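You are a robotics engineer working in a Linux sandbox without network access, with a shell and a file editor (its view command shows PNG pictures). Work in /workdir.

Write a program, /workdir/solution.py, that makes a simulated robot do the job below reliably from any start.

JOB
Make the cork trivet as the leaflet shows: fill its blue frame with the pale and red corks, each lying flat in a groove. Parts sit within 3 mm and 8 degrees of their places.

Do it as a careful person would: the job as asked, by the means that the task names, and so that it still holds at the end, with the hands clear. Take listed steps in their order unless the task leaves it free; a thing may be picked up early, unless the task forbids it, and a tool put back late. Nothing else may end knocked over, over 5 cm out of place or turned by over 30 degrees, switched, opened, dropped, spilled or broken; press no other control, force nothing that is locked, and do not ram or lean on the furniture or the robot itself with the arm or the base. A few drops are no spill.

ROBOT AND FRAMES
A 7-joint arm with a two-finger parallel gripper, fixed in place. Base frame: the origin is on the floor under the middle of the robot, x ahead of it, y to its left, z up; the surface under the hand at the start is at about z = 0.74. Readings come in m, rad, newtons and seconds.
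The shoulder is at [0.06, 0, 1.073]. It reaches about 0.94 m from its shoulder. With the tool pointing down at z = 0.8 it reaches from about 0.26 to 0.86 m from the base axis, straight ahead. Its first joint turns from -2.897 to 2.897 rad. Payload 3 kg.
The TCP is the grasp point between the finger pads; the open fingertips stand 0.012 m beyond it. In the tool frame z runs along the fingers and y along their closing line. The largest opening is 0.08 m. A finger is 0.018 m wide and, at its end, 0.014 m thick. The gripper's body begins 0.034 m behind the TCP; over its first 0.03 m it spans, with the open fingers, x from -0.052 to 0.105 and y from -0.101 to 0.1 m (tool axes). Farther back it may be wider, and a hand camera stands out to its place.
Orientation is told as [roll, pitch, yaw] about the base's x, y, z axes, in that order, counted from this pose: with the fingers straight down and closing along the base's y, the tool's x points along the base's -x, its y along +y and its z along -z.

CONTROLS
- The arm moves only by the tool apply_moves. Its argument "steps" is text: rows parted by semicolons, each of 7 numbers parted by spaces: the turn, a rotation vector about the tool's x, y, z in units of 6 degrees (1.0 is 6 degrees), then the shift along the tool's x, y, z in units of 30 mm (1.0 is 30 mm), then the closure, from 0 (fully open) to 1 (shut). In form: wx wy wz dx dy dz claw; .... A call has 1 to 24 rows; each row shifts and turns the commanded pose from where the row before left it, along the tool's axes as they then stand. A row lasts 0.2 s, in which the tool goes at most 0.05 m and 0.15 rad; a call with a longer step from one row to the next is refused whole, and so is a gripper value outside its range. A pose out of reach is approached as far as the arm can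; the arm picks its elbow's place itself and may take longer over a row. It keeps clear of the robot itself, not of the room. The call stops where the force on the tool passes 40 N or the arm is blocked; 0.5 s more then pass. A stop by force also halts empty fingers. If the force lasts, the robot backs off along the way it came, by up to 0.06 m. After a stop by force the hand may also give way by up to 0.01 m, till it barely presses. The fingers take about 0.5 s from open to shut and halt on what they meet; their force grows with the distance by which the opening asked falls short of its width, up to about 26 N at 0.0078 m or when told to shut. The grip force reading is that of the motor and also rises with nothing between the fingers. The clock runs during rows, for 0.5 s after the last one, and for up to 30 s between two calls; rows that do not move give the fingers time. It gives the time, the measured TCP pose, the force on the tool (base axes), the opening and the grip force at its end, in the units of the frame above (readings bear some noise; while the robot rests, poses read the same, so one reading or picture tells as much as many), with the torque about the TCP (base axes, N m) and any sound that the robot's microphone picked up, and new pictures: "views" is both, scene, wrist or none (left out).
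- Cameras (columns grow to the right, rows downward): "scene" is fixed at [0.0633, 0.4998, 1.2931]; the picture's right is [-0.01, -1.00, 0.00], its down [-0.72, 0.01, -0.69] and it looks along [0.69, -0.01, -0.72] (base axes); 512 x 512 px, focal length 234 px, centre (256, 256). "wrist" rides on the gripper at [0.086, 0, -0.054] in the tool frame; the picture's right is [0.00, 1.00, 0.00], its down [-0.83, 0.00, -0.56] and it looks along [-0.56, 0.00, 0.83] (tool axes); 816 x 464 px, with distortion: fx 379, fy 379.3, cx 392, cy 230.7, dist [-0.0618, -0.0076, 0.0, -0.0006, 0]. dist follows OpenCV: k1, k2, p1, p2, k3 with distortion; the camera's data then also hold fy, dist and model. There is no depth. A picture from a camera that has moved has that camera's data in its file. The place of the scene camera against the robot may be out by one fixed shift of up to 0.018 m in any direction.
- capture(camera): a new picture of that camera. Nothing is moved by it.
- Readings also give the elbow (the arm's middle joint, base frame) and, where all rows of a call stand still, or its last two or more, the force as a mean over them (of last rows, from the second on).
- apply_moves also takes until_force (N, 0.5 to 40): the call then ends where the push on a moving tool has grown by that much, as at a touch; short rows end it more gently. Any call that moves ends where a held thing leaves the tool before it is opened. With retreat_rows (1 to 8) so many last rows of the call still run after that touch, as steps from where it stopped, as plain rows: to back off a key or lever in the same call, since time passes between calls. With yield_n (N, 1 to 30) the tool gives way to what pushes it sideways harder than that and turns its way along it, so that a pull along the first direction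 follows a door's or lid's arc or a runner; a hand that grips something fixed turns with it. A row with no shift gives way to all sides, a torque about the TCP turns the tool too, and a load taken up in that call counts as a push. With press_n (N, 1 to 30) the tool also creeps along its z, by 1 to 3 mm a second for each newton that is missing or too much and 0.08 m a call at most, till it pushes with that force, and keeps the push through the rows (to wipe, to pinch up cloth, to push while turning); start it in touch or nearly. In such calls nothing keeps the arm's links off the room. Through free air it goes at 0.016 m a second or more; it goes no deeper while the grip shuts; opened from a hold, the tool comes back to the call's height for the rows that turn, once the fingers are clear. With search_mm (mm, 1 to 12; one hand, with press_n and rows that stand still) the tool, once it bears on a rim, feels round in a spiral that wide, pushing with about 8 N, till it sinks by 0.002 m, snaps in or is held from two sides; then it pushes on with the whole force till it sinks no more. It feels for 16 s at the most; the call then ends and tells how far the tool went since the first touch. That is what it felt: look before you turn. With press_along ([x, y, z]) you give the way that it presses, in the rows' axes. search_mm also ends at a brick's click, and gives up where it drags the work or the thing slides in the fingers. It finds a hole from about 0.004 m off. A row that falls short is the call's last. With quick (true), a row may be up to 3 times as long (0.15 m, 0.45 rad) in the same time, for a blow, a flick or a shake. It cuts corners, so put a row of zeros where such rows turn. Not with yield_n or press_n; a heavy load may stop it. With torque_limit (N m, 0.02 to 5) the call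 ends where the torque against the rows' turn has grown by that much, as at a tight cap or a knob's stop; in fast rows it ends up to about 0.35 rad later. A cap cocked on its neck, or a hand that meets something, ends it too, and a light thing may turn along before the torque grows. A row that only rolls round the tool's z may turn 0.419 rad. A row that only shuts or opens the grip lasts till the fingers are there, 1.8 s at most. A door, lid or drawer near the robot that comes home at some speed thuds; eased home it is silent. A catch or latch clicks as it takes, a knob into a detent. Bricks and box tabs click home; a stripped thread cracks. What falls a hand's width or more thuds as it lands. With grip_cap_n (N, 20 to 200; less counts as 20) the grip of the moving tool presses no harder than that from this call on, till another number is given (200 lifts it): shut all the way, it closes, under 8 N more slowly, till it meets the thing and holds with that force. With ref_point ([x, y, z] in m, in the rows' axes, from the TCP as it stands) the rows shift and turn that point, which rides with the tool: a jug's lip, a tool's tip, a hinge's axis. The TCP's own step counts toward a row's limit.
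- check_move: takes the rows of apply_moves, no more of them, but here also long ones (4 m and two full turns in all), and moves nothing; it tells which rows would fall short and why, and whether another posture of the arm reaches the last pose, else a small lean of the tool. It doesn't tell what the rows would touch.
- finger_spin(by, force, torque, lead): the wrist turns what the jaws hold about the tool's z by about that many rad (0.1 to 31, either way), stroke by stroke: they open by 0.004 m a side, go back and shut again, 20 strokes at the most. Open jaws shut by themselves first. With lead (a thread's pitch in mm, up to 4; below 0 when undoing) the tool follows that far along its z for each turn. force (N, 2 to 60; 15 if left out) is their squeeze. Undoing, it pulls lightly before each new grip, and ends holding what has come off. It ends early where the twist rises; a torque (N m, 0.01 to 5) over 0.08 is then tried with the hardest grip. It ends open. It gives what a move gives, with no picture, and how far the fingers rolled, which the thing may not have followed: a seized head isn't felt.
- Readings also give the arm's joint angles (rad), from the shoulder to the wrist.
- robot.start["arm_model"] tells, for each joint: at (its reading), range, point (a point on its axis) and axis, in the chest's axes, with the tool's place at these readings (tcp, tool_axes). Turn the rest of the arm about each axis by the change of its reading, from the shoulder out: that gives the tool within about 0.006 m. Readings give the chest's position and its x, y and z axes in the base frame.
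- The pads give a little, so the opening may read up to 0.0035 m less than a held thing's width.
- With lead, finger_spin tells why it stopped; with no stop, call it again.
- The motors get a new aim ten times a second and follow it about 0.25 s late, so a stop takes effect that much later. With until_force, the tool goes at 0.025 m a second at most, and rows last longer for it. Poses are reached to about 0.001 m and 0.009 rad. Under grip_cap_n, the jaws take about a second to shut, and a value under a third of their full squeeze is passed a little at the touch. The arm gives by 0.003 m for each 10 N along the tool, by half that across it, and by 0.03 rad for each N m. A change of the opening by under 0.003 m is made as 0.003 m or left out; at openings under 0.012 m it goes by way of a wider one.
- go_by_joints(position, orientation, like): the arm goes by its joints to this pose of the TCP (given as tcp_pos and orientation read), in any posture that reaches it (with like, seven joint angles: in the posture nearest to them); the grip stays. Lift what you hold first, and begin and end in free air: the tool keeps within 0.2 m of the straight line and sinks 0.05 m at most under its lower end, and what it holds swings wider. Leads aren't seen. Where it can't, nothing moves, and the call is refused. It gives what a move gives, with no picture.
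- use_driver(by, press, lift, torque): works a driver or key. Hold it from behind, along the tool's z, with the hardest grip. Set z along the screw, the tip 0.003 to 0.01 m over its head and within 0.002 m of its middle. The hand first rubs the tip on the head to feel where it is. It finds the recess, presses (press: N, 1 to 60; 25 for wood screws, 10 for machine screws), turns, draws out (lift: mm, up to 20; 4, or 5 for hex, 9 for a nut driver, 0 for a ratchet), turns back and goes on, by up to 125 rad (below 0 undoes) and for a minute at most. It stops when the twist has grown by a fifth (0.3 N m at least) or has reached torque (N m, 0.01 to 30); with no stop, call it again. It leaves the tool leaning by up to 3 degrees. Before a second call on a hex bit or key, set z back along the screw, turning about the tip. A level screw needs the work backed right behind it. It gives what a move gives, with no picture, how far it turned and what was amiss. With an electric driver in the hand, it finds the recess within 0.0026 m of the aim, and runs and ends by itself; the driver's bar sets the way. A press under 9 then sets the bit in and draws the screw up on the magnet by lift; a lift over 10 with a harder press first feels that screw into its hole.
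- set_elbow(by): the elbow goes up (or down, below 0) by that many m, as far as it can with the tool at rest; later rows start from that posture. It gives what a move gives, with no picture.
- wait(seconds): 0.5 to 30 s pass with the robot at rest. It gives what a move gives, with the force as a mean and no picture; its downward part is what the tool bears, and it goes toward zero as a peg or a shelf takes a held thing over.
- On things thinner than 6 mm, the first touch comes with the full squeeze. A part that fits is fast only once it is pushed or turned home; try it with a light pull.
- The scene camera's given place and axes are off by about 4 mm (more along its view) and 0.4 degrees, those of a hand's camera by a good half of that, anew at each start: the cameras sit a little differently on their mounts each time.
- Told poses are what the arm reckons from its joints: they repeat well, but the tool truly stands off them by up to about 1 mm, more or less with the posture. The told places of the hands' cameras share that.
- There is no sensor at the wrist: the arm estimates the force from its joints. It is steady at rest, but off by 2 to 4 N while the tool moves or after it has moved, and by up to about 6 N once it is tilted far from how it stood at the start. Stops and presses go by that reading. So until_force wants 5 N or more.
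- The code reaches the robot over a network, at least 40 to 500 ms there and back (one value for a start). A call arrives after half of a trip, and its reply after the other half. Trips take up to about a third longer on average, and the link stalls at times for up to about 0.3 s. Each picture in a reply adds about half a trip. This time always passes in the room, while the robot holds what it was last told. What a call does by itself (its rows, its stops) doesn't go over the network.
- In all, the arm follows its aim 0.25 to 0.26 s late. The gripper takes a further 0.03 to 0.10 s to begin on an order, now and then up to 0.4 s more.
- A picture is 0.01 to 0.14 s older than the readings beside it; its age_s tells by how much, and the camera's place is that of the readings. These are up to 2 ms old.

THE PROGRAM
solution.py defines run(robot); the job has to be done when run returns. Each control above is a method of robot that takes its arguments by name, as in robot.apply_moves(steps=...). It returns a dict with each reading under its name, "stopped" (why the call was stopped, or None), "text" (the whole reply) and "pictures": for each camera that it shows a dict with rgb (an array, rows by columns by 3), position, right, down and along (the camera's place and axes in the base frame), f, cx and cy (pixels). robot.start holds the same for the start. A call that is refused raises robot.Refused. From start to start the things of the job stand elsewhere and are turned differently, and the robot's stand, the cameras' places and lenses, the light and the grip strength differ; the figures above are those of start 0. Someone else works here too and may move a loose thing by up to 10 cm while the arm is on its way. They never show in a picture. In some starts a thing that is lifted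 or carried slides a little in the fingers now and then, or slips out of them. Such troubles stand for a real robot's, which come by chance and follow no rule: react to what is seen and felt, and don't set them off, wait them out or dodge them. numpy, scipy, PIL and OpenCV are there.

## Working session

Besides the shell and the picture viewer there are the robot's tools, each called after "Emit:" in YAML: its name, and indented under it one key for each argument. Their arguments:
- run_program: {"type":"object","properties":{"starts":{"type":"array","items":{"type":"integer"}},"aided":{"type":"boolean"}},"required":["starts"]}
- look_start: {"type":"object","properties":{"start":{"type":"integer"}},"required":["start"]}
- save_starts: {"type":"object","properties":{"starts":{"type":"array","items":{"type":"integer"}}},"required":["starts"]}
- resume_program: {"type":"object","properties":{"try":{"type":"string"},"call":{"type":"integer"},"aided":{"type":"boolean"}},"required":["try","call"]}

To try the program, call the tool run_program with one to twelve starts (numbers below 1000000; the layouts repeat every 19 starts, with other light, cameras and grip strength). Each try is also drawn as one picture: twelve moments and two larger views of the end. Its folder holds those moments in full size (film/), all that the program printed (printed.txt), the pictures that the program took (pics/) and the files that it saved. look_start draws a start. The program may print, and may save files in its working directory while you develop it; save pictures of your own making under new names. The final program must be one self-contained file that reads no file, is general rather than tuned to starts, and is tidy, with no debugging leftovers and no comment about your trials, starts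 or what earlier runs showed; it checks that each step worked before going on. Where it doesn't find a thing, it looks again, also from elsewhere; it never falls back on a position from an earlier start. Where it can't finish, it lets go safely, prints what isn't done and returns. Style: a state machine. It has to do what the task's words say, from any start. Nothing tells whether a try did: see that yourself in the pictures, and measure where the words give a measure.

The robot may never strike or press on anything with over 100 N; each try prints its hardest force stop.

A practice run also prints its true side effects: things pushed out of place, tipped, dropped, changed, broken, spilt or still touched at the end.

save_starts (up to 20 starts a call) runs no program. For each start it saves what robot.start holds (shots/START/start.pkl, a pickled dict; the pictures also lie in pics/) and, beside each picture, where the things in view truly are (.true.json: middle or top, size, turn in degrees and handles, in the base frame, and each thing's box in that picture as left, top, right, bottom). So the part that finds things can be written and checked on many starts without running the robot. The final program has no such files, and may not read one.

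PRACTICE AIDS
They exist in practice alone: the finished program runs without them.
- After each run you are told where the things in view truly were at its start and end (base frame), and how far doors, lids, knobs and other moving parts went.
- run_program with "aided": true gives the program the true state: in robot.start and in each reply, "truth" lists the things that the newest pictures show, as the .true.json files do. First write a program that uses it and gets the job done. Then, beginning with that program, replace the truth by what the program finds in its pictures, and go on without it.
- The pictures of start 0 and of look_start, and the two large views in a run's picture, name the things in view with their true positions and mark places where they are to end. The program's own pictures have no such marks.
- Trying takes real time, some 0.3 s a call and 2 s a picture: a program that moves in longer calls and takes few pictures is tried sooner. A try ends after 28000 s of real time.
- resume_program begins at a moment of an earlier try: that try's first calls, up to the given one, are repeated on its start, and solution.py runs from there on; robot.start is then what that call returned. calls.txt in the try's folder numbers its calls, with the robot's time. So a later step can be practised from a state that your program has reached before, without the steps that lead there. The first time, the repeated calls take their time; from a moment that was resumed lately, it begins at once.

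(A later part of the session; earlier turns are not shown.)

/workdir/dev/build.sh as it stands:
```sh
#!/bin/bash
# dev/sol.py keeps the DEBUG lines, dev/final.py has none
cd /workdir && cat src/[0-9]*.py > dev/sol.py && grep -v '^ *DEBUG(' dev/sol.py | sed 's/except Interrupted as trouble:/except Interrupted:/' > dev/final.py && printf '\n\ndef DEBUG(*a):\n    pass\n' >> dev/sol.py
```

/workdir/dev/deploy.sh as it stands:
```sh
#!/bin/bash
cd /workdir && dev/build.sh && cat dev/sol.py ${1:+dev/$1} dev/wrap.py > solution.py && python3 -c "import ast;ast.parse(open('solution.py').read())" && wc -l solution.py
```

```bash
cd /workdir; sed -n 1,280p src/80_job*
```

```text
# ------------------------------------------------------------------------------------ the job

class Stuck(Exception):
    """The job cannot go on."""


class Interrupted(Exception):
    """A move was stopped or found no way, or a cork left the fingers."""


class Job:
    """The state machine.  Each state is a method that returns the next state.

    find_frame -> find_leaflet -> measure -> choose
    choose -> approach -> grasp -> carry -> aim -> lay -> check -> choose
    choose -> search | roll | shove | inspect -> choose, and at last choose -> finish
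    grasp | carry | aim | lay -> put_aside -> choose;  any interrupted state -> recover
    """
    MAX_VISITS = 60

    def __init__(self, robot):
        self.robot = robot
        self.arm = Arm(robot)
        self.camera = HandCamera(robot.start)
        self.dice = np.random.default_rng(0)
        self.shots, self.frame, self.leaflet, self.scene = [], None, None, None
        self.visits = Counter()  # of each state, since the last cork was seated
        self.most_filled = 0
        self.failed_grips, self.used_spots, self.given_up = [], [], []
        self.groove = self.cork = self.grip = self.held = self.lay_pose = self.stroke = None
        self.to_groove = False  # the cork being fetched goes straight into the groove
        self.in_doubt = False  # the frame needs a look before the work goes on
        self.inspected = False  # nothing was laid since the frame's last inspection

    def run(self):
        state = self.find_frame
        try:
            while state is not None:
                self.visits[state.__name__] += 1
                DEBUG("state", state.__name__)
                if self.visits[state.__name__] > self.MAX_VISITS:
                    raise Stuck(f"no progress in the state {state.__name__}")
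                try:
                    state = state()
                except Interrupted as trouble:
                    DEBUG("INTERRUPTED", trouble)
                    state = self.recover
        except (Stuck, self.robot.Refused) as trouble:
            print(f"Giving up: {trouble}.")
            self.let_go()
        self.report()

    # Moving

    def go(self, path, **options):
        if not self.arm.move(path, **options):
            raise Interrupted(self.arm.reply["stopped"])

    def travel(self, goal, via=(), look=True):
        path = self.scene.route(self.arm.pose(), goal, via)
        if path is None:
            raise Interrupted("no clear way")
        self.go(path, look=look, step=0.02 if self.holding() else 0.04)

    def holding(self):
        return self.arm.opening == 0 and self.arm.gap() > 0.012

    def let_go(self):
        """Set a held cork down where the hand is, and draw the hand back."""
        arm = self.arm
        if self.holding():
            pose = arm.pose()
            arm.move([replace(pose, position=at_height(pose.position, TIP_BEYOND_TCP + 0.008))], feel=True)
            arm.set_opening(arm.gap() + GRIP_PLAY)
        if arm.pose().position[2] < TABLE_Z + 0.1:
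            arm.move([arm.pose().backed(HOVER)])

    def report(self):
        if self.scene is None:
            print("Not done: the frame and the leaflet were not found, and no cork is laid.")
            return
        missing = [f"a {groove.colour} cork of step {groove.step}" for groove in self.scene.grooves if not groove.filled]
        print("Not done: " + ", ".join(missing) + "." if missing else "All corks lie in their grooves.")

    # Looking

    def viewpoint(self, target, yaw, height, back):
        """The pose that puts the camera `height` over the table and `back` short of the target."""
        pose = self.arm.unwound(Pose(target, yaw).placing(self.camera.offset, at_height(target, height) - back * heading(yaw)))
        for _ in range(30):
            if np.linalg.norm(self.arm.wrist(pose)[0] - self.arm.shoulder) < self.arm.stretch - 0.02:
                break
            pose = pose.shifted(-0.01 * heading(self.arm.bearing(pose.position)))
        return pose

    def shot_from(self, pose):
        """A picture from a pose high over the table."""
        if not self.arm.move([pose], look=True):
            self.arm.look()
        return self.arm.reply

    def shots_from(self, poses):
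        """Pictures from those of the poses to which there is a clear way."""
        self.arm.opening = FULL_OPENING
        for pose in poses:
            if self.scene.allows(pose) and self.scene.route(self.arm.pose(), pose):
                self.travel(pose)
                yield self.arm.reply

    def view(self, reply=None):
        view = self.camera.view(reply or self.arm.reply)
        self.scene.leaflet.hide_in(view)
        return view

    def note_corks(self, reply=None):
        """Take over what a picture shows of the corks on the table."""
        scene, astray = self.scene, self.scene.astray()
        body = scene.frame.to_world(box_corners([-FRAME_HALF, -FRAME_HALF, 0], [FRAME_HALF, FRAME_HALF, FRAME_HEIGHT]))
        view = self.view(reply).without([body, *(cork.hull() for cork in scene.seated() + astray)])
        masks = {colour: colour_mask(view, colour) for colour in (PALE, RED)}
        for cork in scene.loose[:]:
            share = cover_share(view, cork, masks[cork.colour])
            if share is not None and np.linalg.norm(cork.centre - view.origin) < 0.5:
                if share < 0.35:
                    scene.loose.remove(cork)
                elif share < 0.85:
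                    cork.trust = 0.0
        for cork in find_corks(view, lambda points: (scene.table.inside(points) > 0) & (scene.frame.distance(points) > 0)):
            rivals = [other for other in scene.loose if cork.overlaps(other)]
            if all(cork.trust > 0.75 * other.trust and other not in astray for other in rivals):
                scene.loose = [other for other in scene.loose if other not in rivals] + [cork]

    def note_grooves(self, views):
        """Take over which grooves are filled, and which corks are propped up in theirs."""
        scene = self.scene
        for groove in scene.grooves:
            seated = groove.cork(scene.frame)
            others = [other.cork(scene.frame) for other in scene.grooves if other.filled and other is not groove]
            cork, agrees = fit_seat(views, seated, others)
            DEBUG("groove", scene.grooves.index(groove), groove.filled, round(agrees, 2), round(1000 * cork.height(), 1), round(np.degrees(cork.slope()), 1), shows_empty(views, seated))
            if agrees > 0.55:
                groove.filled = not cork.propped()
                if cork.propped():
                    scene.loose.append(cork)
            elif shows_empty(views, seated):
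                groove.filled = False

    def note_strays(self, views):
        """Take over the corks on and next to the frame that lie in no groove of theirs."""
        scene, block = self.scene, Block(views, self.scene.frame, self.scene.table)
        for colour in (PALE, RED):
            for _ in range(4):
                known = scene.seated() + scene.loose
                some_missing = sum(cork.colour == colour for cork in known) < sum(groove.colour == colour for groove in scene.grooves)
                cork, score = block.further_cork(colour, known)
                DEBUG("stray", colour, some_missing, round(score, 2), cork and (cork.centre.round(4), round(np.degrees(cork.slope()))))
                if score < (0.08 if some_missing else 0.3) or cork.height() < 0.008:
                    break
                scene.loose.append(cork if cork.raised() else lying_cork(colour, cork.centre, yaw_of(cork.axis)))

    def cork_again(self, cork):
        """A cork as the last picture shows it; None if it is not there."""
        scene = self.scene
        if cork in scene.astray():
            fitted = refit_cork(self.view(), cork, 0.0015 * np.eye(3), [0.08 * UP, 0.05 * np.cross(UP, cork.axis)])
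            scene.loose[scene.loose.index(cork)], self.in_doubt = fitted or cork, fitted is None
            return fitted
        self.note_corks()
        return min((other for other in scene.loose if other.colour == cork.colour and other.overlaps(cork)),
                   key=lambda other: np.linalg.norm(other.centre - cork.centre), default=None)

    def frame_behind(self, cork):
        """The frame as the last picture shows it behind a cork, and whether that is at its known place."""
        known, view = self.scene.frame, self.view().without([cork.hull(0.001)])
        bare = view.without(other.hull(0.001) for other in self.scene.seated())
        frame = fit_frame([bare], known, (8, 4, 2), slack=0.002)
        DEBUG("frame", (1000 * (frame.centre - known.centre)).round(1), round(np.degrees(frame.yaw - known.yaw), 2), has_moved(bare, frame))
        if has_moved(bare, frame):
            frame = seek_frame([view], known)
        return frame, frame.offset(known) < 0.004

    # Choosing

    def best_grip(self, grips, target=None):
        """The cheapest of the grips; with a target, one that can lay its cork there."""
        def cost(grip):
            way = np.linalg.norm(grip.cork.centre - target.centre) if target else 0.0
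            return grip.cost + way + sum(grip.resembles(failed) for failed in self.failed_grips)

        return next((grip for grip in sorted(grips, key=cost) if not target or self.scene.ways_to_lay(grip.held(), target)), None)

    def clearing(self, corks):
        """The state that gets one of the corks to a better place, or a cork that is in its way; or None."""
        scene, self.to_groove = self.scene, False
        neighbours = [other for other in scene.loose if any(np.linalg.norm(other.centre - cork.centre) < 0.13 for cork in corks)
                      and all(np.linalg.norm(other.centre - spot) > 0.03 for spot in self.used_spots)]
        for some, leaning in ((corks, False), (corks, True), (neighbours, False), (neighbours, True)):
            self.grip = self.best_grip(grip for cork in some for grip in scene.grips(cork, leaning))
            if self.grip:
                return self.approach
        for cork in corks if self.visits["roll"] < 16 else ():
            self.cork, self.stroke = cork, scene.best_rolling_stroke(cork, self.dice)
            if self.stroke:
                return self.roll
        return self.shoving(corks)

    def shoving(self, corks):
        """The state that shoves one of the corks, another way after each two tries; or None."""
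        strokes = [stroke for cork in corks for stroke in self.scene.shoves(cork)]
        if not strokes or self.visits["shove"] >= 8:
            return None
        self.stroke = strokes[self.visits["shove"] // 2 % len(strokes)]
        return self.shove

    # States

    def find_frame(self):
        """Look where the pictures suggest the frame, and failing that along an arc round the robot."""
        arm, tries = self.arm, self.visits["find_frame"] - 1
        start = arm.pose()
        arm.opening, self.camera.correction = FULL_OPENING, np.zeros(6)
        pictures = (self.robot.capture(camera="scene") if tries else self.robot.start)["pictures"].values()
        spots = sorted((spot for picture in pictures for spot in spot_frames(View(picture), start.position, 0.7)), key=lambda spot: spot[0])
        home = arm.bearing(measured_pose(self.robot.start)[0])
        places = [frame.centre for _, frame in spots[:3]] + [at_height(0.55 * heading(home + turn), 0) for turn in (0, 0.6, -0.6)]
        arm.move([Pose(at_height(start.position, 0.32), start.yaw)])
        for place in places[tries // 2:]:
            shot = self.shot_from(self.viewpoint(place, arm.bearing(place), 0.36, 0.17))
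            spots = spot_frames(self.camera.view(shot), place, 0.3)
            if spots and np.linalg.norm(spots[0][1].centre - place) > 0.06:
                place = spots[0][1].centre
                shot = self.shot_from(self.viewpoint(place, arm.bearing(place), 0.36, 0.17))
                spots = spot_frames(self.camera.view(shot), place, 0.3)
            DEBUG("spots", [round(spot[0], 3) for spot in spots])
            if spots and spots[0][0] < 0.09:
                self.camera.balance(shot, spots[0][1])
                self.shots, self.frame = [shot], fit_frame([self.camera.view(shot)], spots[0][1], (14, 5))
                return self.find_leaflet
        if tries >= 3:
            raise Stuck("the frame is not to be seen")
        return self.find_frame

    def find_leaflet(self):
        yaw = self.arm.bearing(self.frame.centre)
        for left, height in ((-0.08, 0.31), (0.08, 0.33), (0.0, 0.42), (-0.14, 0.38)):
            target = self.frame.centre + left * heading(yaw + np.pi / 2)
            self.shots.append(self.shot_from(self.viewpoint(target, yaw, height, 0.16)))
            self.leaflet = find_leaflet([self.camera.view(shot) for shot in self.shots], self.frame)
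            if self.leaflet is not None:
                return self.measure
        return self.find_frame

    def measure(self):
        """Calibrate the hand camera on the empty frame, and map the table and the corks."""
        centre, yaw = self.frame.centre, self.leaflet.yaw
        aside = 0.27 * heading(yaw + np.pi / 2)
        right, first, middle, second, left = (self.shot_from(self.viewpoint(*place)) for place in (
            (centre - aside, yaw, 0.35, 0.17), (centre, yaw - 1.2, 0.24, 0.11), (centre, yaw, 0.20, 0.11),
            (centre, yaw + 1.2, 0.24, 0.11), (centre + aside, yaw, 0.35, 0.17)))
        frame, error = self.camera.calibrate([*self.shots[:2], first, middle, second], self.frame)
        DEBUG("calibration", error)
        if error > 0.6 + 0.2 * self.visits["measure"]:
            return self.find_frame
        leaflet = find_leaflet([self.camera.view(shot) for shot in (*self.shots[:2], right, middle, left)], frame) or self.leaflet
        views = [self.camera.view(shot) for shot in (*self.shots[:2], right, first, middle, second, left)]
        for view in views:
            leaflet.hide_in(view)
        table = find_table(views, frame, leaflet)
        if table is None:
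            return self.find_frame
        if heading(frame.yaw + np.pi / 2) @ heading(table.yaw) < 0:
            frame = frame.shifted([0, 0, np.pi])
        self.scene = Scene(self.arm, frame, leaflet, table)
        for shot in (self.shots[0], right, left):
            self.note_corks(shot)
        DEBUG("corks", Counter(cork.colour for cork in self.scene.loose))
        return self.choose

    def choose(self):
        """Clear the frame of strays, else take a cork for the next groove."""
```

```bash
cd /workdir; sed -n 281,530p src/80_job*; cat dev/faults1.py; cat dev/test_far.py; cat dev/odd.sh
```

```text
        scene = self.scene
        filled = len(scene.seated())
        if filled > self.most_filled:
            self.most_filled, self.visits = filled, Counter()
        self.groove = next((groove for groove in scene.grooves if not groove.filled and groove not in self.given_up), None)
        if self.in_doubt or (self.groove is None and not self.inspected):
            return self.inspect
        astray = scene.astray()
        if astray:
            propped = scene.propped() if self.visits["shove"] < 2 else []
            state = self.shoving(propped) or self.clearing([max(astray, key=Cork.height)]) or self.clearing(astray)
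            if state:
                return state
        if self.groove is None:
            return self.finish
        target = self.groove.cork(scene.frame)
        corks = [cork for cork in scene.loose if cork.colour == target.colour and cork not in astray]
        if not any(target.overlaps(cork) for cork in astray):
            self.grip, self.to_groove = self.best_grip((grip for cork in corks for grip in scene.grips(cork)), target), True
            state = self.approach if self.grip else self.clearing(corks)
            if state:
                return state
            if self.visits["search"] < 3:
                return self.search
        self.given_up.append(self.groove)
        return self.choose

    def search(self):
        """Look over the table for corks, from more places each time."""
        scene, table, rounds = self.scene, self.scene.table, self.visits["search"]
        foot, middle = table.to_local(scene.leaflet.foot)
        places = [[(0.0, left, 0.0, 0.33) for left in (-0.27, 0.0, 0.27)],
                  [(foot, middle - 0.3, -0.3, 0.24), (-0.05, -0.4, 0.0, 0.24), (-0.05, -0.15, 0.0, 0.22),
                   (-0.05, 0.15, 0.0, 0.22), (-0.05, 0.4, 0.0, 0.24), (foot, middle + 0.3, 0.3, 0.24)],
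                  [(foot, middle + 0.28, -0.7, 0.22), (0.02, 0.15, -1.2, 0.2), (0.02, 0.3, 1.2, 0.24),
                   (0.02, -0.15, 1.2, 0.2), (0.02, -0.3, -1.2, 0.24), (foot, middle - 0.28, 0.7, 0.22)]][rounds - 1]
        known = len(scene.loose)
        for shot in self.shots_from(self.viewpoint(table.to_world(back, left), table.yaw + turn, height, 0.16)
                                    for back, left, turn, height in places):
            self.note_corks(shot)
            if len(scene.loose) > known:
                self.visits["search"] = 0
                return self.choose
        self.in_doubt = rounds < 3
        return self.choose

    def approach(self):
        """Hover over the cork, and see that it still lies there."""
        scene, planned = self.scene, self.grip
        self.failed_grips.append(planned)
        self.arm.opening = planned.opening()
        self.travel(planned.pose.backed(HOVER))
        cork = self.cork_again(planned.cork)
        if cork is None:
            DEBUG("GONE", planned.cork.centre.round(4))
            return self.choose
        self.grip = planned.following(cork)
        moved = np.linalg.norm(cork.centre - planned.cork.centre) + 0.03 * abs(self.grip.pose.yaw - planned.pose.yaw)
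        leeway = scene.leeway(self.grip.way_in(), planned.opening(), scene.small_things([cork]))
        DEBUG("grip", planned.kind, cork.colour, cork.centre.round(4), np.degrees(self.grip.pose.angles()).round(), "moved", (1000 * (cork.centre - planned.cork.centre)).round(1), round(cork.trust, 1), round(1000 * leeway, 1))
        if moved > 0.012 or leeway < -0.001:
            self.failed_grips.pop()
            return self.choose
        return self.grasp

    def grasp(self):
        """Go down, shut the fingers, see from their gap that they hold the cork, and lift it."""
        grip, arm = self.grip, self.arm
        self.go([grip.pose.backed(HOVER - 0.015)])
        self.go([grip.pose], feel=True)
        arm.set_opening(0.0)
        DEBUG("gap", arm.gap())
        if not self.holding():
            raise Interrupted("the fingers missed the cork")
        self.in_doubt = grip.cork in self.scene.astray()
        self.scene.loose.remove(grip.cork)
        self.held = grip.held()
        self.to_groove &= abs(arm.gap() + 0.001 - GRIP_WIDTH[grip.kind]) < 0.003
        loosened = grip.pose.backed(0.012)
        height = self.held.carried(loosened.axes(), loosened.position).height()
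        self.go([loosened, loosened.shifted(UP * max(CARRY_HEIGHT - height, 0.015))], step=0.015)
        self.failed_grips.pop()
        return self.carry if self.to_groove else self.put_aside

    def carry(self):
        """Bring the cork over its groove, turning it before it gets over the frame."""
        scene = self.scene
        target = self.groove.cork(scene.frame)
        ways = scene.ways_to_lay(self.held, target)
        if not ways:
            return self.put_aside
        self.lay_pose = ways[0]
        goal = self.lay_pose.shifted(UP * (CARRY_HEIGHT - target.height()))
        line = np.linspace(self.arm.pose().position, goal.position, 60)
        entry = line[max(np.argmax(scene.frame.distance(line) < 0.035) - 1, 0)]
        self.travel(goal, via=[replace(goal, position=entry)])
        return self.aim

    def aim(self):
        """See how the cork sits in the fingers and where the frame stands, and line the two up."""
        scene, (tcp, axes) = self.scene, measured_pose(self.arm.reply)
        if not self.holding():
            raise Interrupted("the cork is gone")
        expected = self.held.carried(axes, tcp)
        cork = refit_cork(self.camera.view(self.arm.reply), expected, [0.003 * axes[:, 0], 0.003 * axes[:, 2]], [0.1 * axes[:, 1]])
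        DEBUG("aim", cork and ((1000 * (cork.centre - expected.centre) @ axes).round(1), round(np.degrees(cork.slope()), 1)))
        frame, in_place = self.frame_behind(cork or expected)
        if self.visits["aim"] > 3 and self.inspected:
            cork, frame = cork or expected, frame if in_place else scene.frame
        elif cork is None or not in_place:
            scene.frame, self.in_doubt = frame, True
            return self.put_aside
        self.held = cork.carried(axes.T, -axes.T @ tcp)
        ways = scene.ways_to_lay(self.held, self.groove.cork(frame))
        ways = [pose for pose in ways if abs(pose.yaw - self.lay_pose.yaw) < 0.3]
        if not ways:
            return self.put_aside
        self.lay_pose = min(ways, key=lambda pose: abs(pose.angles() - self.lay_pose.angles()).sum())
        return self.lay

    def lay(self):
        """Lower the cork as far as the fingers may go and let go, unless it meets something on the way."""
        arm, width, hover = self.arm, GRIP_WIDTH[self.grip.kind], self.arm.pose()
        release = self.scene.lowest_release(self.lay_pose, width)
        arm.move([release.shifted(UP * max(hover.position[2] - release.position[2] - 0.004, 0.003)), release], feel=True)
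        short = measured_pose(arm.reply)[0][2] - release.position[2]
        DEBUG("lay", self.groove.step, arm.reply["stopped"], round(1000 * (release.position - self.lay_pose.position)[2], 1), (1000 * (measured_pose(arm.reply)[0] - release.position)).round(1))
        if not self.holding():
            raise Interrupted("the cork is gone")
        if short > 0.007:
            self.go([hover], look=True, step=0.015)
            self.in_doubt = self.visits["lay"] % 2 == 0
            return self.put_aside if self.in_doubt else self.aim
        self.inspected = False
        arm.set_opening(width + RELEASE_PLAY)
        self.go([release.shifted(UP * 0.04)], look=True)
        return self.check

    def check(self):
        """See that the cork lies flat in its groove; in doubt, have the frame inspected."""
        frame, in_place = self.frame_behind(self.groove.cork(self.scene.frame))
        cork, agrees = fit_seat([self.view()], self.groove.cork(frame), self.scene.seated())
        DEBUG("check", round(agrees, 2), round(1000 * cork.height(), 1), round(np.degrees(cork.slope()), 1))
        self.groove.filled = in_place and agrees > 0.7 and not cork.propped() and cork.height() < DIVIDER_HEIGHT + 0.004
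        self.in_doubt = not self.groove.filled
        return self.choose

    def put_aside(self):
        """Set the held cork down on a free spot of the table."""
        scene, arm = self.scene, self.arm
        now, opening = arm.pose(), min(arm.gap() + 0.012, FULL_OPENING)
        things = scene.small_things()
        height = self.held.carried(now.axes(), now.position).height()
        rest = CORK_RADIUS + 0.001 + CORK_LENGTH / 2 * abs((now.axes() @ self.held.axis)[2])
        for spot, turn in itertools.product(scene.free_spots(now.position), np.radians([0, 30, -30, 60, -60, 90, -90])):
            pose = arm.unwound(replace(now, yaw=now.yaw + turn).placing(self.held.centre, at_height(spot, rest)))
            pose = pose.shifted(UP * max(0.003 - scene.finger_room(pose, opening, things[:0]), 0))
            above = pose.shifted(UP * (max(height, CARRY_HEIGHT) - rest))
            if (all(scene.allows(p, 0.015) and scene.finger_room(p, opening, things) > 0.0025 for p in (pose, pose.backed(HOVER)))
                    and scene.route(now, above)):
                self.travel(above, look=False)
                arm.move([pose], feel=True)
                self.in_doubt |= measured_pose(arm.reply)[0][2] > pose.position[2] + 0.007
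                arm.set_opening(opening)
                self.used_spots.append(spot)
                scene.loose.append(lying_cork(self.held.colour, spot, yaw_of(pose.axes() @ self.held.axis)))
                self.go([pose.backed(HOVER)], look=True)
                self.note_corks()
                return self.choose
        raise Stuck("there is no free spot for the cork in hand")

    def roll(self):
        """Roll a cork that no grip gets at, by a light stroke over its top."""
        self.arm.opening = FULL_OPENING
        self.travel(self.stroke[0])
        cork = self.cork_again(self.cork)
        if cork is not None and np.linalg.norm(cork.centre - self.cork.centre) < 0.003:
            stroke = [pose.shifted(cork.centre - self.cork.centre) for pose in self.stroke]
            DEBUG("roll", cork.centre.round(4), np.degrees(stroke[0].angles()).round(), round(1000 * self.scene.leeway(stroke, FULL_OPENING, self.scene.small_things([cork])), 1))
            self.go(stroke[1:3], step=0.01)
            self.go(stroke[3:], step=0.01)
            self.go([stroke[-1].backed(0.04)], look=True)
            self.scene.loose.remove(cork)
            self.note_corks()
        return self.choose

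    def shove(self):
        """Push a cork a little way with the shut fingertips."""
        start, end = self.stroke
        self.arm.set_opening(0.0)
        self.travel(start.backed(0.04), look=False)
        self.in_doubt = True
        self.go([start], feel=True)
        self.arm.move([end], feel=True)
        self.go([self.arm.pose().backed(HOVER)], look=True)
        self.note_corks()
        return self.choose

    def recover(self):
        """After a stop or a lost cork: get the hand clear and empty, and have the frame looked at."""
        arm, self.in_doubt = self.arm, True
        if self.holding():
            arm.move([arm.pose().shifted(UP * 0.015)], step=0.015)
        if self.holding():
            return self.put_aside
        if arm.pose().position[2] < TABLE_Z + 0.1:
            arm.move([arm.pose().backed(0.04)])
        arm.set_opening(FULL_OPENING)
        self.note_corks(arm.look())
        return self.choose

    def inspect(self):
        """Look at the frame from three sides, and take over where it stands and what lies in and on it."""
        scene = self.scene
        turns = (-1.2, 0.0, 1.2) if self.arm.pose().yaw < scene.table.yaw else (1.2, 0.0, -1.2)
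        shots = list(self.shots_from(self.viewpoint(scene.frame.centre, scene.table.yaw + turn, 0.20, 0.13) for turn in turns))
        if len(shots) < 3:
            shots += self.shots_from(self.viewpoint(scene.frame.centre, scene.table.yaw + turn, 0.25, 0.19) for turn in (-0.7, 0.7))
        if not shots:
            raise Interrupted("no clear way")
        views = [self.view(shot) for shot in shots]
        frame = seek_frame(views, scene.frame)
        DEBUG("inspect", len(shots), (1000 * (frame.centre - scene.frame.centre)).round(1), round(np.degrees(frame.yaw - scene.frame.yaw), 2))
        offset, scene.frame = frame.offset(scene.frame), frame
        if offset > 0.01 and self.visits["inspect"] % 4:
            return self.inspect
        scene.loose = [cork for cork in scene.loose if frame.distance(cork.centre) > 0.025]
        self.note_grooves(views)
        for shot in shots:
            self.note_corks(shot)
        scene.loose = [cork for cork in scene.loose if frame.distance(cork.centre) > 0.025 or cork in scene.propped()]
        self.note_strays(views)
        self.in_doubt, self.inspected = False, True
        return self.choose

    def finish(self):
        self.travel(self.viewpoint(self.scene.frame.centre, self.scene.table.yaw, 0.32, 0.2), look=False)
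        return None


def run(robot):
    Job(robot).run()


# ---- DEV: deliberate faults, for pictures of them
class Faulty(Job):
    n = 0

    def lay(self):
        scene, arm = self.scene, self.arm
        rng = np.random.default_rng(int(self.robot.start["tcp_pos"][0] * 1e4) + self.n)
        stop = {1: 12, 3: 7, 7: 13, 16: 10}[min((1, 3, 7, 16), key=lambda k: abs({1: .43 + .22, 3: .36 + .32, 7: .22 + .40, 16: .51 + .09}[k] - sum(self.robot.start["tcp_pos"][:2])))]
        self.fault = False
        axis = self.groove.cork(scene.frame).axis
        if self.n >= stop:
            self.fault = True
            k = self.n - stop
            spot = scene.frame.to_world(np.array([[0.0, 0.0, 0], [-0.06, 0.02, 0], [0.075, -0.03, 0], [0.0, -0.085, 0]][k % 4]) + rng.uniform(-.012, .012, 3) * [1, 1, 0])
            pose = arm.pose()
            goal = pose.placing(self.held.centre, at_height(spot, 0.056))
            goal = replace(goal, yaw=goal.yaw + rng.uniform(-.3, .3))
            arm.move([pose.shifted(UP * 0.025), goal.shifted(UP * 0.02), goal])
            arm.set_opening(0.07)
            arm.move([goal.shifted(UP * 0.04)], look=True)
            print("FAULT drop")
            self.last = k == 3
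            return self.check
        self.last = False
        if self.n in (1, 3, 5, 7, 9, 11):
            self.fault = True
            shift = rng.choice([-1, 1]) * rng.uniform(0.003, 0.007)
            self.lay_pose = self.lay_pose.shifted(axis * shift)
            print("FAULT shift", self.n, round(shift * 1000, 1))
        return super().lay()

    def check(self):
        if self.fault:
            self.inspect()
        self.n += 1
        return None if self.last else super().check()


def run(robot):
    Faulty(robot).run()


# ---- DEV: go for the farthest cork only
class Test(Job):
    far = None

    def choose(self):
        scene = self.scene
        cork = max((c for c in scene.loose if c.colour == PALE and scene.table.to_local(c.centre)[1] < 0), key=lambda c: np.linalg.norm(c.centre - self.arm.shoulder))
        if self.far is not None:
            cork = min((c for c in scene.loose if c.colour == PALE), key=lambda c: np.linalg.norm(c.centre - self.far))
        self.far = cork.centre
        DEBUG("far", cork.centre.round(4), round(np.degrees(yaw_of(cork.axis)) % 180))
        if any(np.linalg.norm(cork.centre - s) < .03 for s in self.used_spots) or any(scene.grips(cork)):
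            return None
        return self.clearing([cork])


def run(robot):
    Test(robot).run()
#!/bin/bash
# unusual lines of a trace
for d in /workdir/runs/$1*; do echo "== $(basename $d)"; python3 - $d <<'PY'
import sys,re
L=open(sys.argv[1]+'/trace.txt').read().split('\n');out=[];g=[]
for l in L:
    if re.search(r'state (choose|approach|grasp|carry|aim|lay|check|find_frame|find_leaflet|measure|finish)$',l): continue
    if m:=re.search(r'\] groove (\d+) (\w+) ([\d.]+) ([\d.]+) ([\d.]+) (\w+)',l):
        f,h,p=float(m[3]),float(m[4]),float(m[5])
        if not ((m[2]=='True' and f>.7 and h<20.3 and p<4.5 and m[6]=='False') or (m[2]=='False' and f<.3 and m[6]=='True')): out.append(l)
        continue
    if m:=re.search(r'\] check ([\d.]+) ([\d.]+) ([\d.]+)',l):
        if float(m[1])>.75 and float(m[2])<21 and float(m[3])<4.5: continue
    if re.search(r'\] lay .*[-\[ ][012]\.\d? *\]$|\] gap 0.021|\] spots \[[^,]*\(0.0[01]\d*\)\]|calibration 0.[1-4]|corks Counter\(..pale.: 10, .red.: 8',l): continue
    if re.search(r'\] frame .*False$|\] gap 0.0(46|20)|\] lay \d None|\] stray \w+ False 0.0',l): continue
    if m:=re.search(r'\] grip (ends|sides).*moved \[(.*)\]',l):
        if max(abs(float(x)) for x in m[2].split())<3: continue
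    if m:=re.search(r'\] aim \(array\(\[(.*)\]\), (?:np.float64\()?([\d.]+)',l):
        if max(abs(float(x)) for x in m[1].split(','))<2 and float(m[2])<3: continue
    out.append(re.sub(r'stopped in row \d+: the force on the tool changed.*got','TOUCH',l).replace('np.float64','')[:170])
print('\n'.join(out).strip())
PY
done
```

```bash
cd /workdir; dev/deploy.sh; cat dev/logs.py dev/ed.py dev/setup.py
```

```text
1865 solution.py
import sys; sys.path.insert(0,'/workdir/dev')
from geo import *
import glob
def rundir(x):
    return x if '/' in x else sorted(glob.glob(f'/workdir/runs/{x}*'))[0]
def loadlog(x): return pickle.load(open(rundir(x)+'/log.pkl','rb'))
def unpack(r):
    r=dict(r);r['pictures']={k:{**p,'rgb':cv2.imdecode(p['rgb'],1)} for k,p in r['pictures'].items()};return r
def pic(L,i,flip=True):
    im=unpack(L[i][2])['pictures']['wrist']['rgb'][...,::-1]
    im=np.ascontiguousarray(im[::-1,::-1] if flip else im)
    cv2.putText(im,str(i),(5,25),0,.8,(0,255,255),2);return im
def show(x,idx,n=2,scale=1,out='/workdir/my/a.png'):
    L=loadlog(x);im=tile([pic(L,i) for i in idx],n)
    cv2.imwrite(out,cv2.resize(im,None,fx=scale,fy=scale,interpolation=cv2.INTER_AREA))
def calls(x,a=0,b=None):
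    L=loadlog(x)
    for i,(n,kw,r) in list(enumerate(L))[a:b]:
        print(i,r['time_s'],len(kw.get('steps','').split(';')),'F' if 'until_force' in kw else '','P' if r['pictures'] else '',np.round(r['tcp_pos'],4).tolist(),np.round(r['orientation'],2).tolist(),'gap',r['finger_gap'],r['grasp_force'],r['ft_force'],r['stopped'] or '',[l for l in r['text'].split('\n') if 'sound' in l or 'heard' in l] or '')
if __name__=='__main__':
    if sys.argv[1]=='show': show(sys.argv[2],eval(sys.argv[3]),*map(eval,sys.argv[4:]))
    if sys.argv[1]=='calls': calls(sys.argv[2],*map(int,sys.argv[3:]))
def sub(path, old, new, n=1):
    path='/workdir/src/'+path if '/' not in path else path
    s=open(path).read()
    assert s.count(old)==n,(path,old[:60],s.count(old))
    open(path,'w').write(s.replace(old,new))
def between(path,a,b,new):
    path='/workdir/src/'+path if '/' not in path else path
    s=open(path).read();i=s.index(a);k=s.index(b,i) if b else len(s)
    open(path,'w').write(s[:i]+new+s[k:])
"""Rebuild camera/scene of a logged run (cached)."""
from logs import *
import sol as S, os
class Replay:
    class Refused(Exception): pass
    class End(Exception): pass
    def __init__(self,L,strict=True): self.L=L;self.i=0;self.start=unpack(L[0][2]);self.strict=strict
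    def __getattr__(self,name):
        def call(**kw):
            self.i+=1
            if self.i>=len(self.L): raise Replay.End('end of log')
            if self.strict and self.L[self.i][1]!=kw: raise Replay.End(f'differs at {self.i}')
            return unpack(self.L[self.i][2])
        return call
def setup(x):
    L=loadlog(x);c=rundir(x)+'/setup.pkl'
    if not os.path.exists(c):
        S.print=lambda *a:None
        rb=Replay(L,False);j=S.Job(rb);st=j.find_frame
        while j.scene is None: j.visits[st.__name__]+=1;st=st()
        pickle.dump((j.camera,j.scene.frame,j.scene.leaflet,j.scene.table),open(c,'wb'));del S.print
    cam,f,lf,tb=pickle.load(open(c,'rb'))
    j=S.Job(Replay(L,False));j.camera=cam;j.scene=S.Scene(j.arm,f,lf,tb)
    return L,j
def tcorks(r): return [t for t in r.get('truth',[]) if 'cork' in t['name']]
def draw(v,corks,col=(0,255,0)):
    im=(v.rgb*1.3).clip(0,255).astype('uint8')[...,::-1].copy()
    for c in corks:
        for p in S.cork_outline(v,c)[1]: cv2.circle(im,tuple(np.rint(p).astype(int).tolist()),1,col,-1)
    return np.ascontiguousarray(im[::-1,::-1])
```

Emit:
run_program:
  starts: [11,13,14,15,16,17,18]
  aided: true

```text
start 11: the program ran to its end; ended at 516 s after 205 calls; force stops 0; side effects: none; picture: runs/013_start11/film.png
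truly, at the start (base frame, m): trivet frame middle [0.61, 0.307, 0.75], turned -137.0 degrees; pale cork middle [0.767, 0.255, 0.751], turned 35.0 degrees; pale cork middle [0.642, 0.16, 0.751], turned 65.0 degrees; pale cork middle [0.481, 0.53, 0.751], turned -115.0 degrees; pale cork middle [0.701, 0.12, 0.751], turned -149.0 degrees; pale cork middle [0.538, 0.456, 0.751], turned -155.0 degrees; pale cork middle [0.779, 0.163, 0.751], turned 41.0 degrees; pale cork middle [0.881, 0.23, 0.751], turned 60.0 degrees; pale cork middle [0.733, 0.056, 0.751], turned -139.0 degrees; pale cork middle [0.798, 0.066, 0.751], turned 58.0 degrees; pale cork middle [0.421, 0.505, 0.751], turned 179.0 degrees; red cork middle [0.352, 0.57, 0.751], turned 28.0 degrees; red cork middle [0.442, 0.342, 0.751], turned -153.0 degrees; red cork middle [0.731, 0.22, 0.751], turned 36.0 degrees; red cork middle [0.474, 0.428, 0.751], turned 19.0 degrees; red cork middle [0.441, 0.643, 0.751], turned 18.0 degrees
truly, at the end (base frame, m): trivet frame middle [0.61, 0.307, 0.75], turned -137.0 degrees; pale cork middle [0.617, 0.225, 0.758], turned 133.0 degrees; pale cork middle [0.603, 0.389, 0.758], turned -167.0 degrees; pale cork middle [0.675, 0.314, 0.758], turned -47.0 degrees; pale cork middle [0.62, 0.371, 0.758], turned -167.0 degrees; pale cork middle [0.6, 0.243, 0.758], turned 134.0 degrees; pale cork middle [0.547, 0.3, 0.758], turned -47.0 degrees; pale cork middle [0.692, 0.296, 0.758], turned -47.0 degrees; pale cork middle [0.602, 0.316, 0.758], turned -47.0 degrees; pale cork middle [0.619, 0.297, 0.758], turned -47.0 degrees; pale cork middle [0.529, 0.318, 0.758], turned -47.0 degrees; red cork middle [0.639, 0.334, 0.758], turned 43.0 degrees; red cork middle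 [0.584, 0.354, 0.758], turned -167.0 degrees; red cork middle [0.582, 0.281, 0.758], turned -167.0 degrees; red cork middle [0.565, 0.336, 0.758], turned -167.0 degrees; red cork middle [0.636, 0.26, 0.758], turned -167.0 degrees
[205] All corks lie in their grooves. | calls 205 cpu 54

start 13: the program ran to its end; ended at 411 s after 177 calls; force stops 0; side effects: none; picture: runs/013_start13/film.png
truly, at the start (base frame, m): trivet frame middle [0.497, 0.368, 0.75], turned 53.0 degrees; pale cork middle [0.674, 0.325, 0.751], turned 41.0 degrees; pale cork middle [0.55, 0.215, 0.751], turned 71.0 degrees; pale cork middle [0.411, 0.636, 0.751], turned -121.0 degrees; pale cork middle [0.617, 0.183, 0.751], turned -129.0 degrees; pale cork middle [0.456, 0.535, 0.751], turned -111.0 degrees; pale cork middle [0.693, 0.187, 0.751], turned 49.0 degrees; pale cork middle [0.851, 0.288, 0.751], turned 39.0 degrees; pale cork middle [0.688, 0.121, 0.751], turned -104.0 degrees; pale cork middle [0.836, 0.234, 0.751], turned 38.0 degrees; pale cork middle [0.359, 0.579, 0.751], turned -162.0 degrees; red cork middle [0.284, 0.63, 0.751], turned 53.0 degrees; red cork middle [0.358, 0.462, 0.751], turned -132.0 degrees; red cork middle [0.604, 0.273, 0.751], turned 23.0 degrees; red cork middle [0.407, 0.5, 0.751], turned 12.0 degrees; red cork middle [0.374, 0.707, 0.751], turned 37.0 degrees
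truly, at the end (base frame, m): trivet frame middle [0.497, 0.368, 0.75], turned 53.0 degrees; pale cork middle [0.579, 0.371, 0.758], turned -112.0 degrees; pale cork middle [0.518, 0.288, 0.758], turned -175.0 degrees; pale cork middle [0.435, 0.35, 0.758], turned 143.0 degrees; pale cork middle [0.498, 0.304, 0.758], turned -37.0 degrees; pale cork middle [0.559, 0.387, 0.758], turned -110.0 degrees; pale cork middle [0.508, 0.361, 0.758], turned -153.0 degrees; pale cork middle [0.414, 0.366, 0.758], turned 143.0 degrees; pale cork middle [0.497, 0.433, 0.758], turned -37.0 degrees; pale cork middle [0.476, 0.449, 0.758], turned 143.0 degrees; pale cork middle [0.487, 0.375, 0.758], turned -37.0 degrees; red cork middle [0.459, 0.317, 0.758], turned 53.0 degrees; red cork middle [0.546, 0.348, 0.758], turned -153.0 degrees; red cork middle [0.53, 0.327, 0.758], turned -156.0 degrees; red cork middle [0.52, 0.4, 0.758], turned -175.0 degrees; red cork middle [0.464, 0.41, 0.758], turned -126.0 degrees
[177] All corks lie in their grooves. | calls 177 cpu 29

start 14: the program ran to its end; ended at 500 s after 196 calls; force stops 0; side effects: none; picture: runs/013_start14/film.png
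truly, at the start (base frame, m): trivet frame middle [0.583, 0.292, 0.75], turned -34.0 degrees; pale cork middle [0.746, 0.257, 0.751], turned 25.0 degrees; pale cork middle [0.654, 0.16, 0.751], turned 90.0 degrees; pale cork middle [0.53, 0.608, 0.751], turned -139.0 degrees; pale cork middle [0.714, 0.094, 0.751], turned -109.0 degrees; pale cork middle [0.566, 0.532, 0.751], turned -123.0 degrees; pale cork middle [0.767, 0.125, 0.751], turned 55.0 degrees; pale cork middle [0.906, 0.142, 0.751], turned 42.0 degrees; pale cork middle [0.752, 0.014, 0.751], turned -122.0 degrees; pale cork middle [0.865, 0.109, 0.751], turned 30.0 degrees; pale cork middle [0.449, 0.538, 0.751], turned -137.0 degrees; red cork middle [0.398, 0.478, 0.751], turned 57.0 degrees; red cork middle [0.434, 0.395, 0.751], turned -154.0 degrees; red cork middle [0.726, 0.188, 0.751], turned 76.0 degrees; red cork middle [0.516, 0.496, 0.751], turned 13.0 degrees; red cork middle [0.356, 0.538, 0.751], turned 39.0 degrees
truly, at the end (base frame, m): trivet frame middle [0.583, 0.292, 0.75], turned -34.0 degrees; pale cork middle [0.503, 0.268, 0.758], turned 91.0 degrees; pale cork middle [0.663, 0.317, 0.758], turned -128.0 degrees; pale cork middle [0.563, 0.353, 0.758], turned 68.0 degrees; pale cork middle [0.59, 0.303, 0.758], turned 177.0 degrees; pale cork middle [0.604, 0.23, 0.758], turned -124.0 degrees; pale cork middle [0.647, 0.294, 0.758], turned 56.0 degrees; pale cork middle [0.59, 0.21, 0.758], turned 56.0 degrees; pale cork middle [0.576, 0.282, 0.758], turned 170.0 degrees; pale cork middle [0.519, 0.29, 0.758], turned -124.0 degrees; pale cork middle [0.577, 0.375, 0.758], turned 60.0 degrees; red cork middle [0.53, 0.328, 0.758], turned -34.0 degrees; red cork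 middle [0.623, 0.328, 0.758], turned -53.0 degrees; red cork middle [0.602, 0.342, 0.758], turned -44.0 degrees; red cork middle [0.636, 0.256, 0.758], turned -162.0 degrees; red cork middle [0.615, 0.271, 0.758], turned 146.0 degrees
[196] All corks lie in their grooves. | calls 196 cpu 65

start 15: the program ran to its end; ended at 475 s after 198 calls; force stops 0; side effects: none; picture: runs/013_start15/film.png
truly, at the start (base frame, m): trivet frame middle [0.487, 0.415, 0.75], turned -61.0 degrees; pale cork middle [0.643, 0.366, 0.751], turned 43.0 degrees; pale cork middle [0.571, 0.253, 0.751], turned 60.0 degrees; pale cork middle [0.411, 0.7, 0.751], turned -129.0 degrees; pale cork middle [0.557, 0.2, 0.751], turned -138.0 degrees; pale cork middle [0.424, 0.573, 0.751], turned -119.0 degrees; pale cork middle [0.657, 0.247, 0.751], turned 39.0 degrees; pale cork middle [0.806, 0.278, 0.751], turned 63.0 degrees; pale cork middle [0.672, 0.154, 0.751], turned -144.0 degrees; pale cork middle [0.776, 0.183, 0.751], turned 30.0 degrees; pale cork middle [0.341, 0.615, 0.751], turned -144.0 degrees; red cork middle [0.223, 0.682, 0.751], turned 89.0 degrees; red cork middle [0.325, 0.485, 0.751], turned -141.0 degrees; red cork middle [0.622, 0.316, 0.751], turned 82.0 degrees; red cork middle [0.344, 0.546, 0.751], turned 24.0 degrees; red cork middle [0.374, 0.776, 0.751], turned 9.0 degrees
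truly, at the end (base frame, m): trivet frame middle [0.487, 0.415, 0.75], turned -61.0 degrees; pale cork middle [0.427, 0.441, 0.758], turned -151.0 degrees; pale cork middle [0.568, 0.4, 0.758], turned 29.0 degrees; pale cork middle [0.456, 0.338, 0.758], turned 29.0 degrees; pale cork middle [0.498, 0.422, 0.758], turned 29.0 degrees; pale cork middle [0.519, 0.491, 0.758], turned -179.0 degrees; pale cork middle [0.546, 0.388, 0.758], turned 29.0 degrees; pale cork middle [0.477, 0.35, 0.758], turned -151.0 degrees; pale cork middle [0.476, 0.408, 0.758], turned 29.0 degrees; pale cork middle [0.406, 0.429, 0.758], turned 29.0 degrees; pale cork middle [0.496, 0.479, 0.758], turned 29.0 degrees; red cork middle [0.435, 0.401, 0.758], turned -175.0 degrees; red cork middle [0.468, 0.449, 0.758], turned -179.0 degrees; red cork middle [0.538, 0.428, 0.758], turned -179.0 degrees; red cork middle [0.526, 0.451, 0.758], turned 119.0 degrees; red cork middle [0.448, 0.378, 0.758], turned -61.0 degrees
[198] All corks lie in their grooves. | calls 198 cpu 43

start 16: the program ran to its end; ended at 418 s after 180 calls; force stops 0; side effects: none; picture: runs/013_start16/film.png
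truly, at the start (base frame, m): trivet frame middle [0.49, 0.335, 0.75], turned -117.0 degrees; pale cork middle [0.659, 0.271, 0.751], turned 63.0 degrees; pale cork middle [0.563, 0.18, 0.751], turned 72.0 degrees; pale cork middle [0.351, 0.571, 0.751], turned -140.0 degrees; pale cork middle [0.61, 0.114, 0.751], turned -121.0 degrees; pale cork middle [0.411, 0.523, 0.751], turned -136.0 degrees; pale cork middle [0.655, 0.154, 0.751], turned 28.0 degrees; pale cork middle [0.802, 0.163, 0.751], turned 44.0 degrees; pale cork middle [0.681, 0.059, 0.751], turned -157.0 degrees; pale cork middle [0.727, 0.119, 0.751], turned 26.0 degrees; pale cork middle [0.297, 0.508, 0.751], turned -153.0 degrees; red cork middle [0.258, 0.598, 0.751], turned 64.0 degrees; red cork middle [0.323, 0.43, 0.751], turned -160.0 degrees; red cork middle [0.595, 0.229, 0.751], turned 77.0 degrees; red cork middle [0.384, 0.475, 0.751], turned 13.0 degrees; red cork middle [0.319, 0.652, 0.751], turned 48.0 degrees
truly, at the end (base frame, m): trivet frame middle [0.49, 0.335, 0.75], turned -117.0 degrees; pale cork middle [0.409, 0.318, 0.758], turned 166.0 degrees; pale cork middle [0.571, 0.351, 0.758], turned 166.0 degrees; pale cork middle [0.479, 0.34, 0.758], turned 166.0 degrees; pale cork middle [0.548, 0.363, 0.758], turned 166.0 degrees; pale cork middle [0.501, 0.271, 0.758], turned 166.0 degrees; pale cork middle [0.523, 0.259, 0.758], turned 166.0 degrees; pale cork middle [0.431, 0.306, 0.758], turned 166.0 degrees; pale cork middle [0.457, 0.41, 0.758], turned -27.0 degrees; pale cork middle [0.479, 0.398, 0.758], turned 166.0 degrees; pale cork middle [0.502, 0.329, 0.758], turned -27.0 degrees; red cork middle [0.461, 0.278, 0.758], turned 63.0 degrees; red cork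 middle [0.508, 0.37, 0.758], turned 63.0 degrees; red cork middle [0.53, 0.299, 0.758], turned -117.0 degrees; red cork middle [0.542, 0.323, 0.758], turned 63.0 degrees; red cork middle [0.472, 0.301, 0.758], turned 166.0 degrees
[180] All corks lie in their grooves. | calls 180 cpu 35

start 17: the program ran to its end; ended at 502 s after 197 calls; force stops 0; side effects: none; picture: runs/013_start17/film.png
truly, at the start (base frame, m): trivet frame middle [0.545, 0.289, 0.75], turned -150.0 degrees; pale cork middle [0.69, 0.219, 0.751], turned 60.0 degrees; pale cork middle [0.587, 0.11, 0.751], turned 53.0 degrees; pale cork middle [0.441, 0.505, 0.751], turned -116.0 degrees; pale cork middle [0.681, 0.07, 0.751], turned -168.0 degrees; pale cork middle [0.474, 0.427, 0.751], turned -135.0 degrees; pale cork middle [0.742, 0.092, 0.751], turned 51.0 degrees; pale cork middle [0.886, 0.167, 0.751], turned 10.0 degrees; pale cork middle [0.736, 0.019, 0.751], turned -148.0 degrees; pale cork middle [0.813, 0.065, 0.751], turned 14.0 degrees; pale cork middle [0.396, 0.437, 0.751], turned -158.0 degrees; red cork middle [0.333, 0.526, 0.751], turned 59.0 degrees; red cork middle [0.378, 0.346, 0.751], turned -166.0 degrees; red cork middle [0.663, 0.163, 0.751], turned 47.0 degrees; red cork middle [0.444, 0.391, 0.751], turned 26.0 degrees; red cork middle [0.36, 0.611, 0.751], turned -8.0 degrees
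truly, at the end (base frame, m): trivet frame middle [0.545, 0.289, 0.75], turned -150.0 degrees; pale cork middle [0.539, 0.3, 0.758], turned -60.0 degrees; pale cork middle [0.48, 0.297, 0.758], turned -60.0 degrees; pale cork middle [0.609, 0.281, 0.758], turned 107.0 degrees; pale cork middle [0.552, 0.278, 0.758], turned 107.0 degrees; pale cork middle [0.468, 0.318, 0.758], turned 107.0 degrees; pale cork middle [0.57, 0.349, 0.758], turned 107.0 degrees; pale cork middle [0.622, 0.26, 0.758], turned -60.0 degrees; pale cork middle [0.533, 0.207, 0.758], turned 107.0 degrees; pale cork middle [0.52, 0.229, 0.758], turned -60.0 degrees; pale cork middle [0.557, 0.37, 0.758], turned 107.0 degrees; red cork middle [0.579, 0.308, 0.758], turned 30.0 degrees; red cork middle [0.507, 0.326, 0.758], turned -150.0 degrees; red cork middle [0.511, 0.269, 0.758], turned 107.0 degrees; red cork middle [0.53, 0.339, 0.758], turned -150.0 degrees; red cork middle [0.56, 0.238, 0.758], turned 108.0 degrees
[197] All corks lie in their grooves. | calls 197 cpu 49

start 18: the program ran to its end; ended at 468 s after 201 calls; force stops 0; side effects: none; picture: runs/013_start18/film.png
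truly, at the start (base frame, m): trivet frame middle [0.589, 0.329, 0.75], turned -124.0 degrees; pale cork middle [0.78, 0.263, 0.751], turned 31.0 degrees; pale cork middle [0.627, 0.152, 0.751], turned 55.0 degrees; pale cork middle [0.488, 0.556, 0.751], turned -116.0 degrees; pale cork middle [0.736, 0.098, 0.751], turned -115.0 degrees; pale cork middle [0.543, 0.496, 0.751], turned -139.0 degrees; pale cork middle [0.878, 0.223, 0.751], turned 77.0 degrees; pale cork middle [0.87, 0.123, 0.751], turned 68.0 degrees; pale cork middle [0.666, 0.085, 0.751], turned -129.0 degrees; pale cork middle [0.768, -0.002, 0.751], turned 14.0 degrees; pale cork middle [0.396, 0.481, 0.751], turned -123.0 degrees; red cork middle [0.35, 0.566, 0.751], turned 60.0 degrees; red cork middle [0.402, 0.353, 0.751], turned -148.0 degrees; red cork middle [0.743, 0.169, 0.751], turned 64.0 degrees; red cork middle [0.457, 0.425, 0.751], turned 13.0 degrees; red cork middle [0.383, 0.603, 0.751], turned 29.0 degrees
truly, at the end (base frame, m): trivet frame middle [0.589, 0.329, 0.75], turned -124.0 degrees; pale cork middle [0.564, 0.408, 0.758], turned -151.0 degrees; pale cork middle [0.671, 0.337, 0.758], turned -151.0 degrees; pale cork middle [0.585, 0.393, 0.758], turned -33.0 degrees; pale cork middle [0.649, 0.351, 0.758], turned 146.0 degrees; pale cork middle [0.578, 0.337, 0.758], turned 147.0 degrees; pale cork middle [0.507, 0.322, 0.758], turned -34.0 degrees; pale cork middle [0.528, 0.308, 0.758], turned 146.0 degrees; pale cork middle [0.614, 0.25, 0.758], turned -151.0 degrees; pale cork middle [0.6, 0.322, 0.758], turned -34.0 degrees; pale cork middle [0.593, 0.265, 0.758], turned -151.0 degrees; red cork middle [0.553, 0.276, 0.758], turned 56.0 degrees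; red cork middle [0.624, 0.29, 0.758], turned -151.0 degrees; red cork middle [0.639, 0.312, 0.758], turned 56.0 degrees; red cork middle [0.611, 0.362, 0.758], turned 56.0 degrees; red cork middle [0.553, 0.369, 0.758], turned 56.0 degrees
[201] All corks lie in their grooves. | calls 201 cpu 62
```

```bash
cd /workdir; dev/odd.sh 013
```

```text
== 013_start11
[33] lay 2 TOUCH 6.3 [-0.1 -0.1  3.4]
[35] check 0.71 24.5 14.8
[35] state inspect
[38] inspect 3 [-0.2 -0.1  0. ] -0.03
[38] groove 2 False 0.97 18.7 0.9 False
[152] state put_aside
[156] state roll
[157] roll [0.8808 0.2295 0.751 ] [-38.   8.   7.] 4.0
[160] state roll
[161] roll [0.8712 0.215  0.751 ] [-34.   4.   7.] 8.8
[169] state put_aside
[201] state inspect
[204] inspect 3 [-0.2  0.1  0. ] -0.01
[204] stray pale False -0.5 (array([0.5421, 0.3057, 0.7764]), 10)
[205] All corks lie in their grooves.
== 013_start13
[142] aim (array([ 0.9,  0. , -2.1]), (0.2))
[173] state inspect
[176] inspect 3 [0.1 0.  0. ] 0.01
[176] stray pale False -0.39 (array([0.483 , 0.4309, 0.776 ]), 14)
[177] All corks lie in their grooves.
== 013_start14
[41] aim (array([ 2.1, -0. , -0.9]), (0.0))
[122] aim (array([ 2. , -0. , -1.5]), (0.0))
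[132] lay 6 TOUCH 0.8 [-0.   0.1  3.5]
[139] state put_aside
[157] state put_aside
[161] state roll
[162] roll [0.9053 0.1405 0.751 ] [69. -0. 28.] 10.5
[192] state inspect
[195] inspect 3 [ 0.  -0.3  0. ] -0.03
[196] All corks lie in their grooves.
== 013_start15
[33] lay 2 TOUCH 0.8 [ 0.  -0.1  3.5]
[68] aim (array([ 2.4,  0. , -1.7]), (0.0))
[122] aim (array([ 1.8, -0. , -2. ]), (0.1))
[149] state put_aside
[153] state roll
[154] roll [0.4103 0.7002 0.751 ] [198. -14. -33.] 11.1
[163] state put_aside
[194] state inspect
[197] inspect 3 [ 0.  -0.3  0. ] 0.09
[197] stray pale False -0.45 (array([0.4632, 0.3445, 0.7772]), 6)
[198] All corks lie in their grooves.
== 013_start16
[17] check 0.71 24.8 14.4
[17] state inspect
[20] inspect 3 [-0.1 -0.1  0. ] -0.01
[20] groove 0 False 0.99 18.5 0.7 False
[29] check 0.81 24.2 14.3
[29] state inspect
[32] inspect 3 [ 0.2 -0.3  0. ] 0.04
[32] groove 1 False 0.99 18.3 0.3 False
[83] aim (array([ 0.8,  0. , -2. ]), (0.2))
[176] state inspect
[179] inspect 3 [-0.   0.3  0. ] 0.05
[179] stray pale False -0.36 (array([0.467 , 0.3975, 0.7757]), 9)
[180] All corks lie in their grooves.
== 013_start17
[44] check 0.79 24.3 14.3
[44] state inspect
[47] inspect 3 [-0.1 -0.   0. ] 0.07
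[47] groove 3 False 1.0 18.0 1.1 False
[98] aim (array([ 2. , -0. , -1.2]), (0.1))
[116] aim (array([ 2.9,  0. , -1.8]), (0.1))
[142] state put_aside
[155] check 0.88 23.6 14.4
[155] state inspect
[158] inspect 3 [ 0.2 -0.   0. ] 0.05
[158] groove 14 False 1.0 18.4 1.0 False
[158] state roll
[159] roll [0.887  0.1664 0.751 ] [128.  -2. -15.] 12.8
[162] state roll
[163] roll [0.8699 0.1648 0.751 ] [128.  -2.   0.] 12.5
[190] aim (array([ 2.3, -0. , -2.4]), (0.1))
[193] state inspect
[196] inspect 3 [0.2 0.2 0. ] -0.13
[197] All corks lie in their grooves.
== 013_start18
[17] check 0.72 19.4 2.2
[130] state put_aside
[144] check 0.85 23.9 14.0
[144] state inspect
[147] inspect 3 [ 0.  -0.2  0. ] 0.01
[147] groove 13 False 1.0 18.3 0.9 False
[157] state roll
[158] roll [0.878  0.2231 0.751 ] [-43.   4.  11.] 10.0
[161] state roll
[162] roll [0.8746 0.2064 0.751 ] [-45.   4.   7.] 10.1
[165] state roll
[166] roll [0.871  0.1895 0.751 ] [-45.   2.   6.] 12.6
[197] state inspect
[200] inspect 3 [0.1 0.  0. ] -0.05
[200] stray pale False -0.42 (array([0.5861, 0.3275, 0.7759]), 2)
[201] All corks lie in their grooves.
```

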